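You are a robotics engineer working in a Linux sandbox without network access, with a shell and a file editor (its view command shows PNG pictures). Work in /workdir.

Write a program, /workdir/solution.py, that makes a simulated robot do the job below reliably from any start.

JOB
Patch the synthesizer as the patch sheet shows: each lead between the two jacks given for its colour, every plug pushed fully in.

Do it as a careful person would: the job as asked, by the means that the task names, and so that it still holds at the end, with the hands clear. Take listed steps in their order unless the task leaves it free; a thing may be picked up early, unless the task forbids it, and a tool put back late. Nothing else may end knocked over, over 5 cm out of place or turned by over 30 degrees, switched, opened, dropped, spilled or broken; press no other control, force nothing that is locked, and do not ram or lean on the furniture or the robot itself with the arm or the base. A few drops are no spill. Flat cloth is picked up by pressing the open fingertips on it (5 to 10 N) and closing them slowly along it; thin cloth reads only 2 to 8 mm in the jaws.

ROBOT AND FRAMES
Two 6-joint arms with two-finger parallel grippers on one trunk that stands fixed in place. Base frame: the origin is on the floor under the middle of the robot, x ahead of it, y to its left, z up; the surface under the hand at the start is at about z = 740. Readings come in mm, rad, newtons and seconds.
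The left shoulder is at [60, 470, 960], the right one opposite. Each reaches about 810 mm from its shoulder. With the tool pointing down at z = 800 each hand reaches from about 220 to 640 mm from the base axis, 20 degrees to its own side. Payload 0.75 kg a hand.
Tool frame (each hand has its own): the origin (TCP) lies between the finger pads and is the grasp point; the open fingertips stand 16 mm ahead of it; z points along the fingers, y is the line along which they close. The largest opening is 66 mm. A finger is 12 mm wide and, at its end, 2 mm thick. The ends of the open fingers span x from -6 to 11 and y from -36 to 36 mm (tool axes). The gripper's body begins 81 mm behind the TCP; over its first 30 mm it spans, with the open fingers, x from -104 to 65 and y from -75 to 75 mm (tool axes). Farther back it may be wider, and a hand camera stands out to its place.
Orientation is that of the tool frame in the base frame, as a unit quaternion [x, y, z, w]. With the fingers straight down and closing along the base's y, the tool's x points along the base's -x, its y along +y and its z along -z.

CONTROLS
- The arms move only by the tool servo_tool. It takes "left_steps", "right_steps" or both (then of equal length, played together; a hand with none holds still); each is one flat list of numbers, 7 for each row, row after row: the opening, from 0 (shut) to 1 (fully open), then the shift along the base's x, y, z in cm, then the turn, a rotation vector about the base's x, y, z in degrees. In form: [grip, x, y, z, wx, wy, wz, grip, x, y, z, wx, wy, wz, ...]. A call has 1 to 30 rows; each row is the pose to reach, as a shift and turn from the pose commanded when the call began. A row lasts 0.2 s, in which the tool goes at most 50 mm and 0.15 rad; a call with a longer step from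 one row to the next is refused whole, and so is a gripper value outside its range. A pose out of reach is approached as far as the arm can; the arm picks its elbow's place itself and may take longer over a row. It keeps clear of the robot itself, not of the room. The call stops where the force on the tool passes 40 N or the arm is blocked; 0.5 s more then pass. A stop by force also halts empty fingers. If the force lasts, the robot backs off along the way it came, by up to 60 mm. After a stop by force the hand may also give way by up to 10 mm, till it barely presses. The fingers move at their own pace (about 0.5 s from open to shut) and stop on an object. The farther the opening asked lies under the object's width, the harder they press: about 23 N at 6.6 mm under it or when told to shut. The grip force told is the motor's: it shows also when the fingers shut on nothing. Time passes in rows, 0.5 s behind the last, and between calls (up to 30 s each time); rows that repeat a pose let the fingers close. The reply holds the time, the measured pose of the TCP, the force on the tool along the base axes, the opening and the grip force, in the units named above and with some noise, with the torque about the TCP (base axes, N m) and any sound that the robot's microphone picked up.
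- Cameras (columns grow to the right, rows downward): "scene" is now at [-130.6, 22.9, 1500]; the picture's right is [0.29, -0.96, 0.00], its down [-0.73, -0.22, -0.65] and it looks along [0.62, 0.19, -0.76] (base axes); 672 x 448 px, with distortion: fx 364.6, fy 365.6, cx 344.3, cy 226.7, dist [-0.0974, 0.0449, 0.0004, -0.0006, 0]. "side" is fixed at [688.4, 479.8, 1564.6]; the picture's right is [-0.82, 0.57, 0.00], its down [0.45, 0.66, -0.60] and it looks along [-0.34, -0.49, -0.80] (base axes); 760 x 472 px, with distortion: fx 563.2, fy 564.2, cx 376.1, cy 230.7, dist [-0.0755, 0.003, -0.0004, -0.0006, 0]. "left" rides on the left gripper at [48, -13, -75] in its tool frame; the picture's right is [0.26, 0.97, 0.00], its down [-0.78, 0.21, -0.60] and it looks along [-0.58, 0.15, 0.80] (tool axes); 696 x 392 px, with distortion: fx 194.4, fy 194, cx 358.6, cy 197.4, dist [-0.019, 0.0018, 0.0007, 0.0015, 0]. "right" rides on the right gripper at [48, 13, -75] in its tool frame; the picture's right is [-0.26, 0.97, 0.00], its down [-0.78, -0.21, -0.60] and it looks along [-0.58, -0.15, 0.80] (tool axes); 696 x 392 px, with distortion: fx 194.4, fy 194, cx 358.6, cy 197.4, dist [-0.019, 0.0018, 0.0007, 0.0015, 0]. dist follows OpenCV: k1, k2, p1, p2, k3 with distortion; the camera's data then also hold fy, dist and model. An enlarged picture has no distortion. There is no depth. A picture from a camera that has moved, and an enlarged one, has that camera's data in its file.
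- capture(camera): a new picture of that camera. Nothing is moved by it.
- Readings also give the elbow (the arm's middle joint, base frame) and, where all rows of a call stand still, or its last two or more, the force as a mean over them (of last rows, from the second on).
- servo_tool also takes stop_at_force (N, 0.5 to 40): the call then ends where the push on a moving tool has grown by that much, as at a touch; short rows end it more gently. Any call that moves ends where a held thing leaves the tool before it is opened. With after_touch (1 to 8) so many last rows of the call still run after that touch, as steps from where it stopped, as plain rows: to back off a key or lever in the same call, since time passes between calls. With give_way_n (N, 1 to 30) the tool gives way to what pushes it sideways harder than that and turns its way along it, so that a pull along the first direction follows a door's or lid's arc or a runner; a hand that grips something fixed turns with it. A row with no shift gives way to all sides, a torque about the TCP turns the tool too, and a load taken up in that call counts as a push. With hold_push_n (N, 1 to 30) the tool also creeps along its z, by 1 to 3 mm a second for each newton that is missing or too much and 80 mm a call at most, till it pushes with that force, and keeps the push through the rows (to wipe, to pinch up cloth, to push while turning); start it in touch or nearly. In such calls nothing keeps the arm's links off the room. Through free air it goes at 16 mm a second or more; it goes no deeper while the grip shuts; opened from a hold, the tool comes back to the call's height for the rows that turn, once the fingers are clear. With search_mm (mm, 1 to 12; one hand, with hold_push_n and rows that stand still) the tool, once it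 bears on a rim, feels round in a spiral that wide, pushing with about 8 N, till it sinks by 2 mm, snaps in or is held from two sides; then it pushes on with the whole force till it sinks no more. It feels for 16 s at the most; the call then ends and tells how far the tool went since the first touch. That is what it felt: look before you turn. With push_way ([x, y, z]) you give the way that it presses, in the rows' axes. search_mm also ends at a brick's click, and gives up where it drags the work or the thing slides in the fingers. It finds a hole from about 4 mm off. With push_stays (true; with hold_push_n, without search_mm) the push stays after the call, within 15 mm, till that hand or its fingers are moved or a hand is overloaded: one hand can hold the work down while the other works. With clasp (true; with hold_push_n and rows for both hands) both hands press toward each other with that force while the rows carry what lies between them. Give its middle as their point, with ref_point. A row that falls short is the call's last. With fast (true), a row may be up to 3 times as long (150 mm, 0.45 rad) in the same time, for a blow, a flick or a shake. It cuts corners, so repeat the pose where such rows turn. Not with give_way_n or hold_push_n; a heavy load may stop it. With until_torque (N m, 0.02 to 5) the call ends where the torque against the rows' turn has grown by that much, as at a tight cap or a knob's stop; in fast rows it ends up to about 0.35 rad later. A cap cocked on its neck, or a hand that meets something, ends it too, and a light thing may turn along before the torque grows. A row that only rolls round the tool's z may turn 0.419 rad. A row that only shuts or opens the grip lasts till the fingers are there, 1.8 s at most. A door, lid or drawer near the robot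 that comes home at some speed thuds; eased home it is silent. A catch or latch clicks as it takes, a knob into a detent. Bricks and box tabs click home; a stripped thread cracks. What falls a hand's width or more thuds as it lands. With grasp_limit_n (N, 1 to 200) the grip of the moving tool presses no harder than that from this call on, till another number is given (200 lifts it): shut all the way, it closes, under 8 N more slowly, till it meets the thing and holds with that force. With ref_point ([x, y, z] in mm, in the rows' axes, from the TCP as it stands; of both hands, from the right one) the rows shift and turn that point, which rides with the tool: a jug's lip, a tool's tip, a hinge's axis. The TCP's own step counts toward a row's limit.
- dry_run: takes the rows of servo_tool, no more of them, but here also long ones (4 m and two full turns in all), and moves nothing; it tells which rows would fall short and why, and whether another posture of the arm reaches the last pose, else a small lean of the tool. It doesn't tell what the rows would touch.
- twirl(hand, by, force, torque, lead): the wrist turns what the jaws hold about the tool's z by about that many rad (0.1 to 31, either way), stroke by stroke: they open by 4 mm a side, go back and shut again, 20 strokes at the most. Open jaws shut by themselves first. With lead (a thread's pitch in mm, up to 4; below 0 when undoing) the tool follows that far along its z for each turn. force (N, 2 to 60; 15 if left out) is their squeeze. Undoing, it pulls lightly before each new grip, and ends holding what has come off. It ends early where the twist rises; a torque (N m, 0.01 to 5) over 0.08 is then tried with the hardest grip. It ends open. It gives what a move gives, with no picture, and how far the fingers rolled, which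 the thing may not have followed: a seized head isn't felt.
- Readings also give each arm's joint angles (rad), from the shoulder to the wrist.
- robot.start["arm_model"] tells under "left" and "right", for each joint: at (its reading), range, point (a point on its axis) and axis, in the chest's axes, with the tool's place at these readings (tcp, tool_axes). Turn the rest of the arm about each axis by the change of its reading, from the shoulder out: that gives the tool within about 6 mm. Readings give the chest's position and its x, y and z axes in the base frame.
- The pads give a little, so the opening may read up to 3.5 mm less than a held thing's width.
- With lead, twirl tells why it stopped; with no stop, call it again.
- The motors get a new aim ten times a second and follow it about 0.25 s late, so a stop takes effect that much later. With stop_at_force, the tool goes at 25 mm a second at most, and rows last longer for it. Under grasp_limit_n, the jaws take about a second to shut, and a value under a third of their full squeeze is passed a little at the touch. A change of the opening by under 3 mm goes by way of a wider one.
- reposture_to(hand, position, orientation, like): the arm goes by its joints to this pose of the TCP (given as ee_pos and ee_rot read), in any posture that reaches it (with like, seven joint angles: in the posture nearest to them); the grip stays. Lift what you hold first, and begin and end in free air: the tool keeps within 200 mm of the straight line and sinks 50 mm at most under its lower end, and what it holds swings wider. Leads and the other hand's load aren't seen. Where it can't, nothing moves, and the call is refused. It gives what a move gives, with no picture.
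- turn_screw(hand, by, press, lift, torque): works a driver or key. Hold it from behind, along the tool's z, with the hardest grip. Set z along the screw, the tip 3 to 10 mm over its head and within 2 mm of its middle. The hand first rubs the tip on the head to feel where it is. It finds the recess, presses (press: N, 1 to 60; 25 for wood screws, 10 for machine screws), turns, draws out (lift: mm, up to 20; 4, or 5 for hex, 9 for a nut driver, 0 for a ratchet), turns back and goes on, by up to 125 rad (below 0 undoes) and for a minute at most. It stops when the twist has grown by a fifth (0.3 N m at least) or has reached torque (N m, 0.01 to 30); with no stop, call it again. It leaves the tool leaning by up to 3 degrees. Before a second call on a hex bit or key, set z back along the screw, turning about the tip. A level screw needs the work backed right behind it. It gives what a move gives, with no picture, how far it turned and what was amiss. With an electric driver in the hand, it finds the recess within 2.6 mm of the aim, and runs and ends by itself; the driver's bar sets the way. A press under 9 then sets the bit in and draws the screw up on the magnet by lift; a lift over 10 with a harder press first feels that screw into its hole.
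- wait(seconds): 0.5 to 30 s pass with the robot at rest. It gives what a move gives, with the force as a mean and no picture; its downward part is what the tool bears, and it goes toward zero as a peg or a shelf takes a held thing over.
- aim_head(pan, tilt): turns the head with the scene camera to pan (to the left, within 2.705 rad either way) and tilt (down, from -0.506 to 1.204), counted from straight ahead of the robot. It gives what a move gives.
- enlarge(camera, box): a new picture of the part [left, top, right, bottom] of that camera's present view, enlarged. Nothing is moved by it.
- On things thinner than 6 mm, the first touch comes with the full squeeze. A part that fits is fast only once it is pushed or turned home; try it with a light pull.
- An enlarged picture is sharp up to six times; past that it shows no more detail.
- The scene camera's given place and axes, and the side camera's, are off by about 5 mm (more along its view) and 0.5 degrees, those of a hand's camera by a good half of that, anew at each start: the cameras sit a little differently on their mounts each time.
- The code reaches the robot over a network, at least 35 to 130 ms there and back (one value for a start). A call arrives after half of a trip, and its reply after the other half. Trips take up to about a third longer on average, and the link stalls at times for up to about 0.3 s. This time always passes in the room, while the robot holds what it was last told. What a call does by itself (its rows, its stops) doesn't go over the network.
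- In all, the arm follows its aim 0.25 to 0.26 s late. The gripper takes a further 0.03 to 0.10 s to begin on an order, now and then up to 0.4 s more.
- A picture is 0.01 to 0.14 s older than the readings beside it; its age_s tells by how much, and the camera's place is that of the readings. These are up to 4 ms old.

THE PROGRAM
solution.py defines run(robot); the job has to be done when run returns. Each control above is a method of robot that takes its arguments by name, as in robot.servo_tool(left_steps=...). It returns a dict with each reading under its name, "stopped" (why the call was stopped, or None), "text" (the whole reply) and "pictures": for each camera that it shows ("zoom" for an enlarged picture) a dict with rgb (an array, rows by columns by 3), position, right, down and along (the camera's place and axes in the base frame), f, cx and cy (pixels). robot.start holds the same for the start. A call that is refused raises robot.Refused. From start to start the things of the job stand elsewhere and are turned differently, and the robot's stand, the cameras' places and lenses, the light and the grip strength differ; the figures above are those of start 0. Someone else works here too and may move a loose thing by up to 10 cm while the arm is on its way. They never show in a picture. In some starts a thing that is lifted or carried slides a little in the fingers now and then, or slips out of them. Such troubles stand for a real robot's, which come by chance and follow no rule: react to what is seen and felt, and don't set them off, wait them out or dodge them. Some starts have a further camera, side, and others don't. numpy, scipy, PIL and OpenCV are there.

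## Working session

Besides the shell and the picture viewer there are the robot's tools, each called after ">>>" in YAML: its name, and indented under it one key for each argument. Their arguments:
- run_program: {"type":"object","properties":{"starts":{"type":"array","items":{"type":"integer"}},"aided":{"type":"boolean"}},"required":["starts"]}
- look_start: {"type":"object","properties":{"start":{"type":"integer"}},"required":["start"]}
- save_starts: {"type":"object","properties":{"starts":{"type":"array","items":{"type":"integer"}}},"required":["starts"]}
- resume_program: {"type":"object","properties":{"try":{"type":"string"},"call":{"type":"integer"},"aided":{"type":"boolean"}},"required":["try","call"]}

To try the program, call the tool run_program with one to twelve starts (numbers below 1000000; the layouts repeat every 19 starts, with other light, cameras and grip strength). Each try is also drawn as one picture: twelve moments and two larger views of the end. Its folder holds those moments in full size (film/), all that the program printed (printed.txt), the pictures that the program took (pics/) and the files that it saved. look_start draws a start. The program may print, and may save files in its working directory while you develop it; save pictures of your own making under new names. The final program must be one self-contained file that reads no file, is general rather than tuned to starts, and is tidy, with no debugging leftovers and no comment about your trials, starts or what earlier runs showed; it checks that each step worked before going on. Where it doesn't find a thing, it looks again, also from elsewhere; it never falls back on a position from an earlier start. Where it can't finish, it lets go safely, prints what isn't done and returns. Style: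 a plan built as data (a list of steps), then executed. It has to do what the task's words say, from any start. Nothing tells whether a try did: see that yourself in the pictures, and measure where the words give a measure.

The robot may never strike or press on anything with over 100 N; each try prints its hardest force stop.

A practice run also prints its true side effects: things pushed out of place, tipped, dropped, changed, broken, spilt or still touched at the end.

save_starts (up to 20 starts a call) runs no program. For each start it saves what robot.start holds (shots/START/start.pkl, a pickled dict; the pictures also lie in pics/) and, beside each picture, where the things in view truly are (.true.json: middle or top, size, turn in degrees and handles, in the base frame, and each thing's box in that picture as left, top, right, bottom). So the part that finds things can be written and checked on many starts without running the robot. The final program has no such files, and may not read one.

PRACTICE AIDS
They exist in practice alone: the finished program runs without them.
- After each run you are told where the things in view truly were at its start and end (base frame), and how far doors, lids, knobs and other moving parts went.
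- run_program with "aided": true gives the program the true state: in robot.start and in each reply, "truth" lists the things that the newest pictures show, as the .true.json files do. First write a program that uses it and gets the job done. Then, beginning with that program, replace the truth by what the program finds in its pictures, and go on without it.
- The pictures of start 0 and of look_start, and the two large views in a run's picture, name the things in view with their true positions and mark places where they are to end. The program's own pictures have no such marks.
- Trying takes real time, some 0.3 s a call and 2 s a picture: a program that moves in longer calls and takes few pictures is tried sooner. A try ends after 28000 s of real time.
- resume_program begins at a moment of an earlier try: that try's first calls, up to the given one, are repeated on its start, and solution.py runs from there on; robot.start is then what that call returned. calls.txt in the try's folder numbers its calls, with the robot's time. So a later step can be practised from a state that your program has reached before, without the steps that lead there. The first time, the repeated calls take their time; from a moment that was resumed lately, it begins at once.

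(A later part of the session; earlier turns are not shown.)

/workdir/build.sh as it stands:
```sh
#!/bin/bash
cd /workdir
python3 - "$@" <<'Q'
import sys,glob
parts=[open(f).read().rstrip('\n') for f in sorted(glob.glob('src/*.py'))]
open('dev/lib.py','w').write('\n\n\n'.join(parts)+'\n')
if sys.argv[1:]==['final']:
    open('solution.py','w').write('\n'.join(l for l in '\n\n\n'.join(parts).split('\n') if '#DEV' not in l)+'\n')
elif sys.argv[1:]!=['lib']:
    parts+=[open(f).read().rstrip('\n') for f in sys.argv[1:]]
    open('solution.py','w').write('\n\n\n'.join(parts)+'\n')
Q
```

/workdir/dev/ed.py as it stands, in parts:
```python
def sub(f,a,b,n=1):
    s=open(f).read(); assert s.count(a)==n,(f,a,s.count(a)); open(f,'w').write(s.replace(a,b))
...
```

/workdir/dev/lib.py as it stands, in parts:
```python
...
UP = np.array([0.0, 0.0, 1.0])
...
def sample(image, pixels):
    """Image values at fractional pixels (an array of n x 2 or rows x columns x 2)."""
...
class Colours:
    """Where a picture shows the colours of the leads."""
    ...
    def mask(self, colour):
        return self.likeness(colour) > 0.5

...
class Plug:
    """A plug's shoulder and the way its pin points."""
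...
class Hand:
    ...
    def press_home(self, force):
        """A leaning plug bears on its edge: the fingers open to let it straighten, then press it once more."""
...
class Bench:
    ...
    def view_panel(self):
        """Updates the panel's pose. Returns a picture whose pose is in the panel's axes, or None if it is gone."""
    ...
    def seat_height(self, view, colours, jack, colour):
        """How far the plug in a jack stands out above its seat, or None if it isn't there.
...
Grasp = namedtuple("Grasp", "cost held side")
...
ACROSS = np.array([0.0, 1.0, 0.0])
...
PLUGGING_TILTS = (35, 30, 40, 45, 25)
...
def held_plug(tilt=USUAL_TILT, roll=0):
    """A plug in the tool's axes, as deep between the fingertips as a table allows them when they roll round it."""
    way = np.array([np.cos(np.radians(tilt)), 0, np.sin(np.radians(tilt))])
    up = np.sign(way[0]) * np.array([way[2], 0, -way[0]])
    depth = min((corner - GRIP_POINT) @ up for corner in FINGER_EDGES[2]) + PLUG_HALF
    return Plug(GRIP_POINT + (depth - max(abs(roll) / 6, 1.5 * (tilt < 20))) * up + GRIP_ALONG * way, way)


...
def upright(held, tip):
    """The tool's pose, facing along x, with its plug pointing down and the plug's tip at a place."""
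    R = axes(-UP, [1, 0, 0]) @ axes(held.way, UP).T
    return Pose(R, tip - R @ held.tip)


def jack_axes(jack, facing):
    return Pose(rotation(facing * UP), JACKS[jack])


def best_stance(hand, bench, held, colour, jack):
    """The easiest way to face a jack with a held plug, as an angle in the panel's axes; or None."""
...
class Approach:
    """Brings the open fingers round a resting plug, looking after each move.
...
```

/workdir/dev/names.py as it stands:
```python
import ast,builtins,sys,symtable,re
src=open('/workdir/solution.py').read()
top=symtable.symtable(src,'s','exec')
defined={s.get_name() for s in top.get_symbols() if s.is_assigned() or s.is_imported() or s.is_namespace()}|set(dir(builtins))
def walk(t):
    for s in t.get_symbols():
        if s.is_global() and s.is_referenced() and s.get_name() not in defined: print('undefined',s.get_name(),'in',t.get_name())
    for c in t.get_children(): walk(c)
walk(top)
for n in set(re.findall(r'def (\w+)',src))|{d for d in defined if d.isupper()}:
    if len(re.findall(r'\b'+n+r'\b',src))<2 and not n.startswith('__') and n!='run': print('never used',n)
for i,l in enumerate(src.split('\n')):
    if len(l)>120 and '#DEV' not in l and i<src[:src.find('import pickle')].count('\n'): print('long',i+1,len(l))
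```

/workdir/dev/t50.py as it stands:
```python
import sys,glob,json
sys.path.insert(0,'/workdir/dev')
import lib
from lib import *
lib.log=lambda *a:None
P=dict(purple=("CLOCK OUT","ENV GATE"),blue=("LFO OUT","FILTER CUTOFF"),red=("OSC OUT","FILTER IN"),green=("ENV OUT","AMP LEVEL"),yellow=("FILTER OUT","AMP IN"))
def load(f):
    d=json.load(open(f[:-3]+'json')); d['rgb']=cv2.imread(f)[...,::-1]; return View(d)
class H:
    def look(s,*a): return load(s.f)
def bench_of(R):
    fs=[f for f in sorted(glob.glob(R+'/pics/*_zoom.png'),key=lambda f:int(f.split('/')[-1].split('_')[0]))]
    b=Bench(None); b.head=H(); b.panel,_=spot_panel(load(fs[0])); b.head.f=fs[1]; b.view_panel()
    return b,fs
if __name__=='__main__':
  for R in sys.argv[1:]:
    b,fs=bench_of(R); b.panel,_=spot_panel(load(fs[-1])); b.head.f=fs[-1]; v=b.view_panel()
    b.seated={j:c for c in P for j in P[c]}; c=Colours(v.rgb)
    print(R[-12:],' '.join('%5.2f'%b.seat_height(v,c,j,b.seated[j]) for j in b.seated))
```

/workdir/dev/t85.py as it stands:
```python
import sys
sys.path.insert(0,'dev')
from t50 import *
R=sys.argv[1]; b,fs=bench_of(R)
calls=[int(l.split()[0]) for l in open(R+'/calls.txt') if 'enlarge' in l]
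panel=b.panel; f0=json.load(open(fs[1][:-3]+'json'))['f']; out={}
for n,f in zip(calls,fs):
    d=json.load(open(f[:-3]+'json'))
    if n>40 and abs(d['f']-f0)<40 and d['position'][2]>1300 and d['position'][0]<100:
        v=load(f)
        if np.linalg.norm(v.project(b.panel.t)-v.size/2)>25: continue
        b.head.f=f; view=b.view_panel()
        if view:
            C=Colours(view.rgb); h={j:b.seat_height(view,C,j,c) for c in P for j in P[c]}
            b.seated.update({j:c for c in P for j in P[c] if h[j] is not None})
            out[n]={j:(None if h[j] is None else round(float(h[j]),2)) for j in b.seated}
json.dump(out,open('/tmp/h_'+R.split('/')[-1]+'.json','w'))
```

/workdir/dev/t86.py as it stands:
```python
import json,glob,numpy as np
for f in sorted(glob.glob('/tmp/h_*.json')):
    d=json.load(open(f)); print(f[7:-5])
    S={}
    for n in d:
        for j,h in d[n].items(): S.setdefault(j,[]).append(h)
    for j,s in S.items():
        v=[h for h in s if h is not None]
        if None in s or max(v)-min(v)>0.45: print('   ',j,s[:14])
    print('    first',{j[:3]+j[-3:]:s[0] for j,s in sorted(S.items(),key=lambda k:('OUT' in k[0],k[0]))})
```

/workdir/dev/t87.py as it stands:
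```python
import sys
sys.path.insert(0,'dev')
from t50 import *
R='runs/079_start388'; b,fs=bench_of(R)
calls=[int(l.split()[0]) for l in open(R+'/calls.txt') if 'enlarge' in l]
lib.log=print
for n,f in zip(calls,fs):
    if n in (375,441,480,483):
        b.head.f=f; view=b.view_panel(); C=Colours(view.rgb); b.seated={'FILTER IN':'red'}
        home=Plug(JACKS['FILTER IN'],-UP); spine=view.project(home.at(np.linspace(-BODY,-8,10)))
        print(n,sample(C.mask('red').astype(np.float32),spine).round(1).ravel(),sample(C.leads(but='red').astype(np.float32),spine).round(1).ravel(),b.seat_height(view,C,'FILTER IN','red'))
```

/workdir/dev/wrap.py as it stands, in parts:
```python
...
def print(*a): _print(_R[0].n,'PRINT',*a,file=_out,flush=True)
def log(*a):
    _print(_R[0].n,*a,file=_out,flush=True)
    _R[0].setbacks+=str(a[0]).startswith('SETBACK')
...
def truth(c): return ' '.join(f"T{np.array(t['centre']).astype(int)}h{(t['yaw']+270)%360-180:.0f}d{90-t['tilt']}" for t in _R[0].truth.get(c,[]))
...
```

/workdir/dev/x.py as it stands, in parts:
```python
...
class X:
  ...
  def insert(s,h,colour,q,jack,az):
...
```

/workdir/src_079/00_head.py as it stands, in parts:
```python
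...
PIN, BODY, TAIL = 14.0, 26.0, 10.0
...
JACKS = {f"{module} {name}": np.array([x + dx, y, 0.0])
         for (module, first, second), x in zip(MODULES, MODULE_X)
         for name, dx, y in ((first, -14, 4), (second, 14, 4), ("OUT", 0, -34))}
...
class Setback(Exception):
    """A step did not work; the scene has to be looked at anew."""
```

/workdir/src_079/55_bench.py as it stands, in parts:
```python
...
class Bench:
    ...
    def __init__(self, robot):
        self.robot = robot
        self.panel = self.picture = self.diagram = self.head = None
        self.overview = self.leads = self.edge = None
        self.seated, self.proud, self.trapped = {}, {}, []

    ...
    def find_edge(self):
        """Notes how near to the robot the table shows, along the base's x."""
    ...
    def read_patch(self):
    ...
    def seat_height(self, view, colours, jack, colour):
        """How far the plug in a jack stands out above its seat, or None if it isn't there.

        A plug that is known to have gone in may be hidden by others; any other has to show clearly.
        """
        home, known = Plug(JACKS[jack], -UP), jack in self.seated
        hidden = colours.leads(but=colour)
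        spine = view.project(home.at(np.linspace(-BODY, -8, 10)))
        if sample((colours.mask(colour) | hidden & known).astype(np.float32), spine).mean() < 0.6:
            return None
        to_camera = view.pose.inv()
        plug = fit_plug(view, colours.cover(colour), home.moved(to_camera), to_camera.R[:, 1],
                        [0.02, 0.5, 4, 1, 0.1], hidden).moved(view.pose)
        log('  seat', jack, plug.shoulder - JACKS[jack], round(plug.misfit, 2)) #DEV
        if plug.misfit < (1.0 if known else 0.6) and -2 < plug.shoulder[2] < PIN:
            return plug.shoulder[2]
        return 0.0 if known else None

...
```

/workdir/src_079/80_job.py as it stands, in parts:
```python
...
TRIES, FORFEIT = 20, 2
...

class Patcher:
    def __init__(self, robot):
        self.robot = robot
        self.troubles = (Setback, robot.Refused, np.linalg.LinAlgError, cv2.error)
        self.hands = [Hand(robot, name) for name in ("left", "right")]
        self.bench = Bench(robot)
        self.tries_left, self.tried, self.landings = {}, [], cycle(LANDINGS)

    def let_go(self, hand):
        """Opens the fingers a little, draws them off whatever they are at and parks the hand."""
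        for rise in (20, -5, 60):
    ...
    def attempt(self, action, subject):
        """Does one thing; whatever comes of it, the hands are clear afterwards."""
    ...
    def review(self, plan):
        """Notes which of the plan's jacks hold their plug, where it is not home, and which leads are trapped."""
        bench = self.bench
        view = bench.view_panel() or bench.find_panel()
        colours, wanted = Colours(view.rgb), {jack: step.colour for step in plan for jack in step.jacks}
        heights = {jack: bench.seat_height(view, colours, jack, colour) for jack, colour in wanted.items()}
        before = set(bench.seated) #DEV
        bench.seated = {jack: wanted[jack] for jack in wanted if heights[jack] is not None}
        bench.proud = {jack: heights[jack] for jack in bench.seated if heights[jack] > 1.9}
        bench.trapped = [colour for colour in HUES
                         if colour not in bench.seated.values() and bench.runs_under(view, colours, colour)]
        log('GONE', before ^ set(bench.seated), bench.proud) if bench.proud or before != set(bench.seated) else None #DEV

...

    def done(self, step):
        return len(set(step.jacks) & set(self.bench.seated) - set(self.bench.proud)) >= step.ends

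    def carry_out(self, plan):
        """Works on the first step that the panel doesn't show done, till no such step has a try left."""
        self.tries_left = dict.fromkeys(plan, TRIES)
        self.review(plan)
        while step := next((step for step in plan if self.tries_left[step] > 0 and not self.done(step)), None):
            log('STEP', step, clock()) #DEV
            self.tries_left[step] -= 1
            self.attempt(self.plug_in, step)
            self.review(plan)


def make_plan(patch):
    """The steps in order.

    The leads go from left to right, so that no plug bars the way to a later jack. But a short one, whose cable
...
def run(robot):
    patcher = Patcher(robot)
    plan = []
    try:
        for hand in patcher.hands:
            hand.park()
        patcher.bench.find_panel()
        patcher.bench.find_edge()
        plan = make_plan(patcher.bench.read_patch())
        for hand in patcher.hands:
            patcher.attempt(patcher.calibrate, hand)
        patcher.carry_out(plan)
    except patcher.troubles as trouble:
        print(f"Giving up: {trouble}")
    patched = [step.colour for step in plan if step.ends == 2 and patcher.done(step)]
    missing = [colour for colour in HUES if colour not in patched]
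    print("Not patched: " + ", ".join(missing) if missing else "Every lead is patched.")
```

```bash
cd /workdir && grep -n "OPENING\b.*=" src/*.py | head -5; grep -n "^from\|^import" src/00_head.py; python3 - <<'E'
import sys
sys.path.insert(0,'dev')
from ed import sub
sub('src/55_bench.py','''        if sample((colours.mask(colour) | hidden & known).astype(np.float32), spine).mean() < 0.6:
''','''        shown = colours.mask(colour) | known & (hidden | (colours.saturation > 0.5))
        if sample(shown.astype(np.float32), spine).mean() < 0.6:
''')
sub('src/55_bench.py','''may be hidden by others; any other''','''may be hidden or tinged by others; any other''')
sub('src/55_bench.py','''self.seated, self.proud, self.trapped = {}, {}, []''','''self.seated, self.proud, self.risen, self.trapped = {}, {}, [], []''')
sub('src/80_job.py','''

class Patcher:''','''
# From which seeming height a plug is pressed again, in an input and on an output's dark field, and how often;
# and from which it is plugged in anew.
RISEN_HEIGHTS, PRESSES, PROUD_HEIGHT = (0.05, 1.3), 2, 1.9


class Patcher:''')
sub('src/80_job.py','''if heights[jack] > 1.9}
''','''if heights[jack] > PROUD_HEIGHT}
        bench.risen = [jack for jack in bench.seated
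                       if RISEN_HEIGHTS[jack.endswith("OUT")] < heights[jack] <= PROUD_HEIGHT]
        log('RISEN', {jack: heights[jack] for jack in bench.risen}) if bench.risen else None #DEV
''')
sub('src/80_job.py','''    def done(self, step):''','''    def press_down(self, jack):
        """Grasps a plug that has risen a little in its jack, and presses it home."""
        bench, held = self.bench, held_plug()
        plug, colour = Plug(bench.panel(JACKS[jack]) + UP, -UP), bench.seated.pop(jack)
        try:
            stances = {hand: best_stance(hand, bench, held, colour, jack) for hand in self.hands}
            hand = min(filter(stances.get, self.hands), key=stances.get, default=None)
            if hand is None:
                raise Setback(f"no hand can get at the plug in {jack}")
            pose = bench.panel @ jack_axes(jack, stances[hand].facing) @ upright(held, -PIN * UP)
            log('PRESS DOWN', jack, hand.name, stances[hand], truth(colour)) #DEV
            Approach(hand, bench, colour, plug, Grasp(0, held, pose.R @ ACROSS), [PLUGGING_TILTS]).run()
            hand.press_home(20)
        finally:
            bench.seated[jack] = colour

    def done(self, step):''')
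sub('src/80_job.py','''        self.tries_left = dict.fromkeys(plan, TRIES)
''','''        self.tries_left, pressed = dict.fromkeys(plan, TRIES), []
''')
sub('src/80_job.py','''            self.attempt(self.plug_in, step)
            self.review(plan)
''','''            self.attempt(self.plug_in, step)
            self.review(plan)
            while jack := next((jack for jack in self.bench.risen if pressed.count(jack) < PRESSES), None):
                pressed.append(jack)
                self.attempt(self.press_down, jack)
                self.review(plan)
''')
sub('src/80_job.py','''    print("Not patched: " + ", ".join(missing) if missing else "Every lead is patched.")''','''    print("Not patched: " + ", ".join(missing) if missing else "Every lead is patched.")
    for jack in patcher.bench.risen:
        print(f"The plug in {jack} may not be fully in.")''')
E
./build.sh lib; python3 dev/t87.py | grep '^4'
cat > /tmp/body.py <<'E'
b.find_edge(); b.read_patch()
for h in p.hands: p.attempt(p.calibrate,h)
p.review(plan); log('risen',b.risen,truth('purple'))
for j in list(b.risen):
    p.attempt(p.press_down,j); p.review(plan); log('risen after',b.risen,truth('purple'))
p.carry_out(plan); log('risen end',b.risen,truth('purple'))
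for j in ('ENV GATE','AMP IN','OSC OUT','FILTER CUTOFF'):
    p.attempt(p.press_down,j); p.review(plan); log('after',j,b.risen,b.proud,len(b.seated))
E
python3 dev/resume2.py 079_start379 "purple,blue,red,yellow,AMP LEVEL" /tmp/body.py 300
```

```text
src/00_head.py:46:FULL_OPENING, LOOK_OPENING, PICK_OPENING, RELEASE_OPENING = 66.0, 44.0, 22.0, 18.0
src/00_head.py:47:HELD_OPENING, HELD_SLACK = 9.8, 1.6
3:from collections import namedtuple
4:from itertools import cycle, product
6:import cv2
7:import numpy as np
8:from scipy import ndimage
9:from scipy.spatial.transform import Rotation
441 [1.  1.  0.7 0.4 0.2 0.1 0.  0.  0.  0.3] [0.  0.  0.3 0.5 0.8 0.6 0.1 0.3 0.5 0.7] -0.551475634079793
480 [1.  1.  0.6 0.4 0.2 0.  0.  0.  0.  0.2] [0.  0.  0.  0.  0.  0.  0.2 0.3 0.5 0.8] -0.5520770063002374
483 [1.  1.  0.6 0.4 0.2 0.  0.  0.  0.3 0.3] [0.  0.  0.  0.  0.  0.  0.2 0.3 0.5 0.7] -0.5502051598836033
```

```bash
cd /workdir && cp dev/lib.py /tmp/lib_copy.py; (ls -d runs/079_* runs/077_* | OMP_NUM_THREADS=1 OPENBLAS_NUM_THREADS=1 nohup nice -n 19 timeout 500 xargs -P 1 -n1 python3 dev/t85.py >/dev/null 2>&1 &) ; echo started
```

```text
started
```

>>> resume_program:
  try: "079_start379"
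  call: 501
  aided: true

```text
start 379: the program ran to its end; ended at 957 s after 147 calls; force stops 0; side effects: none; picture: runs/081_start379/film.png
truly, at the start (base frame, mm): red patch lead middle [384.0, -68.0, 743.0]; red plug middle [365.0, 24.0, 745.0], turned -2.0 degrees; red plug middle [409.0, 22.0, 745.0], turned -2.0 degrees; blue patch lead middle [283.0, 11.0, 742.0]; blue plug middle [273.0, 105.0, 745.0], turned -8.0 degrees; blue plug middle [317.0, 99.0, 745.0], turned -8.0 degrees; yellow patch lead middle [438.0, -92.0, 744.0]; yellow plug middle [446.0, -186.0, 745.0], turned 174.0 degrees; yellow plug middle [401.0, -179.0, 746.0], turned 167.0 degrees; green patch lead middle [674.0, -321.0, 742.0]; green plug middle [586.0, -362.0, 745.0], turned 86.0 degrees; green plug middle [589.0, -318.0, 745.0], turned 86.0 degrees; purple patch lead middle [405.0, -158.0, 743.0]; purple plug middle [416.0, -255.0, 745.0], turned 176.0 degrees; purple plug middle [383.0, -244.0, 745.0], turned -179.0 degrees; brown mailer left inner wall middle [380.0, -389.0, 741.0], turned to 0.0 degrees (shut 90.0, open 0.0)
truly, at the end (base frame, mm): red patch lead middle [572.0, -64.0, 869.0]; red plug middle [548.0, -124.0, 803.0], turned -58.0 degrees; red plug middle [518.0, -23.0, 803.0], turned 119.0 degrees; blue patch lead middle [521.0, -71.0, 821.0]; blue plug middle [522.0, 32.0, 803.0], turned 120.0 degrees; blue plug middle [546.0, -152.0, 803.0], turned 82.0 degrees; yellow patch lead middle [558.0, -124.0, 844.0]; yellow plug middle [509.0, -135.0, 803.0], turned -153.0 degrees; yellow plug middle [543.0, -180.0, 803.0], turned 92.0 degrees; green patch lead middle [488.0, -151.0, 844.0]; green plug middle [513.0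, -79.0, 803.0], turned -128.0 degrees; green plug middle [541.0, -208.0, 803.0], turned 114.0 degrees; purple patch lead middle [525.0, 9.0, 860.0]; purple plug middle [527.0, 88.0, 803.0], turned -119.0 degrees; purple plug middle [552.0, -68.0, 803.0], turned 110.0 degrees; brown mailer left front ear middle [306.0, -448.0, 741.0], turned to -0.0 degrees (shut 90.0, open 0.0)
truly, parts that move: brown mailer left inner wall turns from 90 (shut) to 0 (open) degrees: 0 at the start, 0 to 0 on the way, 0 at the end; brown mailer left front ear turns from 90 (shut) to 0 (open) degrees: -0 at the start, -0 to -0 on the way, -0 at the end; lfo knob turns from 0 (shut) to 270 (open) degrees: 135 at the start, 135 to 135 on the way, 135 at the end; filter knob turns from 0 (shut) to 270 (open) degrees: 135 at the start, 135 to 135 on the way, 135 at the end; envelope knob turns from 0 (shut) to 270 (open) degrees: 135 at the start, 135 to 135 on the way, 135 at the end; clock knob turns from 0 (shut) to 270 (open) degrees: 135 at the start, 135 to 135 on the way, 135 at the end; amp knob turns from 0 (shut) to 270 (open) degrees: 135 at the start, 135 to 135 on the way, 135 at the end
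```

```bash
cd /workdir; pkill -f t85.py; grep -E "risen|RISEN|PRESS DOWN|home[12]|SETBACK|after|HOOKED" runs/081_start379/out.txt | cut -c1-200; python3 dev/t86.py | grep -v first | tail -32 | cut -c1-130; ./build.sh final; python3 dev/names.py; awk 'length>120' solution.py; diff solution.py src_079/solution_final.txt | grep -c '^[<>]'
```

```text
26 RISEN {'ENV GATE': 0.23392049092922207}
26 risen ['ENV GATE'] T[527  88 803]h-28d90 T[553 -68 805]h-160d89
26 PRESS DOWN ENV GATE right Stance(cost=4.730501594531282, facing=1.5707963267948966) T[527  88 803]h-28d90 T[553 -68 805]h-160d89
34   home1 [541.2 -79.3 815.3] [-8.5 -6.2  3.5] 9.8
35   home2 [541.4 -79.6 813.8] [-3.7 -1.1 19.3] 
45 risen after [] T[527  88 803]h-28d90 T[553 -68 803]h-160d90
93   home1 [504.  -92.  812.2] [-0.3 -0.3  0.8] 9.7
94   home2 [504.3 -92.1 811.8] [ 0.5 -2.8 16.8] snap
104 risen end [] T[527  88 803]h-29d90 T[552 -68 803]h-160d90
104 PRESS DOWN ENV GATE right Stance(cost=9.725634606016703, facing=1.9198621771937625) T[527  88 803]h-29d90 T[552 -68 803]h-160d90
106 SETBACK the purple plug is not where it was 
115 after ENV GATE [] {} 10
115 PRESS DOWN AMP IN right Stance(cost=3.1124722620392706, facing=1.6580627893946132) T[ 509 -135  803]h-63d90 T[ 543 -180  803]h-178d90
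117 SETBACK the yellow plug is not where it was 
126 after AMP IN [] {} 10
126 PRESS DOWN OSC OUT right Stance(cost=0.6939530857979881, facing=1.7453292519943295) T[ 548 -124  803]h32d90 T[518 -23 803]h-151d90
134   home1 [507.  -36.7 813.7] [-2.3 -2.5  3.7] 9.5
135   home2 [507.6 -36.5 813. ] [-7.1 -4.7 23.5] snap
145 after OSC OUT [] {} 10
145 SETBACK no hand can get at the plug in FILTER CUTOFF 
147 after FILTER CUTOFF [] {} 10
077_start369
077_start370
    ENV GATE [-0.48, -0.36, -0.32, -0.39, -0.36, -0.36, -0.32, -0.33, -0.32, -0.27, 0.43]
077_start371
    OSC OUT [0.24, 0.55, 0.59, 0.63, 0.66, 0.67, 0.72, 0.68, 0.66]
077_start372
    AMP IN [-0.77, -1.41, -0.72, -0.74]
077_start373
077_start374
077_start375
077_start376
077_start377
079_start378
079_start379
    ENV GATE [-0.7, -0.73, -0.73, -0.73, -0.74, -0.73, -0.74, -0.61, -0.74, -0.73, -0.73, 0.36, 0.24]
    FILTER CUTOFF [-0.59, -0.49, -0.48, -0.93, -0.81, -0.66, -0.78, -0.78, -0.66, -0.83, -0.73]
079_start380
079_start381
    ENV GATE [-0.74, -0.71, -0.72, -0.83, -0.91, -0.76, -1.47, -0.75, -0.77, -0.78, -0.84]
079_start382
    ENV GATE [-0.68, -0.63, -0.56, -0.51, -0.69, -0.16, -0.69, -0.68, -0.67]
    AMP IN [-0.73, -0.8, -0.76, 0.3]
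079_start383
079_start384
    FILTER CUTOFF [-0.47, -0.47, -0.49, -0.54, -0.65, -0.62, -0.09, -0.07]
079_start385
    ENV GATE [-0.66, -0.52, -0.52, -0.46, -0.46, -0.4, -0.47, 0.0, -0.45, -0.4, -0.4, -0.41]
079_start386
    FILTER CUTOFF [-0.72, -0.7, -0.17, -0.65, -0.61, -0.62, -0.62, -0.6, -0.6]
079_start387
    OSC OUT [1.28, 0.16, 0.16, 0.08, 0.07, 0.08, 0.06, 0.06]
    FILTER OUT [0.42, 0.43, 0.31, -0.06]
38
```

```bash
cd /workdir && cat > dev/t88.py <<'E'
import sys
sys.path.insert(0,'dev')
from t50 import *
crops=[]
for R,j,c in (('077_start370','ENV GATE','purple'),('079_start382','AMP IN','yellow'),('079_start379','ENV GATE','purple'),('077_start355','ENV GATE','purple')):
    lib.log=lambda *a:None
    b,fs=bench_of('runs/'+R); b.head.f=fs[-1]; v=b.view_panel(); v=b.view_panel(); b.seated={j:c}
    lib.log=print; b.seat_height(v,Colours(v.rgb),j,c)
E
timeout 40 python3 dev/t88.py
```

```text
  seat ENV GATE [-0.01737591 -0.0074845   0.43449093] 0.53
  seat AMP IN [0.05431248 0.00068579 0.30137508] 0.47
  seat ENV GATE [ 0.00122638 -0.00870032  0.23512592] 0.42
  seat ENV GATE [ 0.01381446 -0.00365909  0.36356414] 0.34
```

```bash
cd /workdir && ./build.sh final && python3 -c "import ast;ast.parse(open('solution.py').read());import solution" && rm -rf src_082 && cp -r src src_082 && cp solution.py src_082/solution_final.txt && md5sum solution.py && grep -c -E "log\(|truth|snapshot|#DEV" solution.py; diff src_079/solution_final.txt solution.py | grep '^>' | tail -32
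```

```text
56a7a3086b2d128628d67e27af17b2eb  solution.py
2
>         A plug that is known to have gone in may be hidden or tinged by others; any other has to show clearly.
>         shown = colours.mask(colour) | known & (hidden | (colours.saturation > 0.5))
>         if sample(shown.astype(np.float32), spine).mean() < 0.6:
> # From which seeming height a plug is pressed again, in an input and on an output's dark field, and how often;
> # and from which it is plugged in anew.
> RISEN_HEIGHTS, PRESSES, PROUD_HEIGHT = (0.05, 1.3), 2, 1.9
> 
>         bench.proud = {jack: heights[jack] for jack in bench.seated if heights[jack] > PROUD_HEIGHT}
>         bench.risen = [jack for jack in bench.seated
>                        if RISEN_HEIGHTS[jack.endswith("OUT")] < heights[jack] <= PROUD_HEIGHT]
>     def press_down(self, jack):
>         """Grasps a plug that has risen a little in its jack, and presses it home."""
>         bench, held = self.bench, held_plug()
>         plug, colour = Plug(bench.panel(JACKS[jack]) + UP, -UP), bench.seated.pop(jack)
>         try:
>             stances = {hand: best_stance(hand, bench, held, colour, jack) for hand in self.hands}
>             hand = min(filter(stances.get, self.hands), key=stances.get, default=None)
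>             if hand is None:
>                 raise Setback(f"no hand can get at the plug in {jack}")
>             pose = bench.panel @ jack_axes(jack, stances[hand].facing) @ upright(held, -PIN * UP)
>             Approach(hand, bench, colour, plug, Grasp(0, held, pose.R @ ACROSS), [PLUGGING_TILTS]).run()
>             hand.press_home(20)
>         finally:
>             bench.seated[jack] = colour
> 
>         self.tries_left, pressed = dict.fromkeys(plan, TRIES), []
>             while jack := next((jack for jack in self.bench.risen if pressed.count(jack) < PRESSES), None):
>                 pressed.append(jack)
>                 self.attempt(self.press_down, jack)
>                 self.review(plan)
>     for jack in patcher.bench.risen:
>         print(f"The plug in {jack} may not be fully in.")
```

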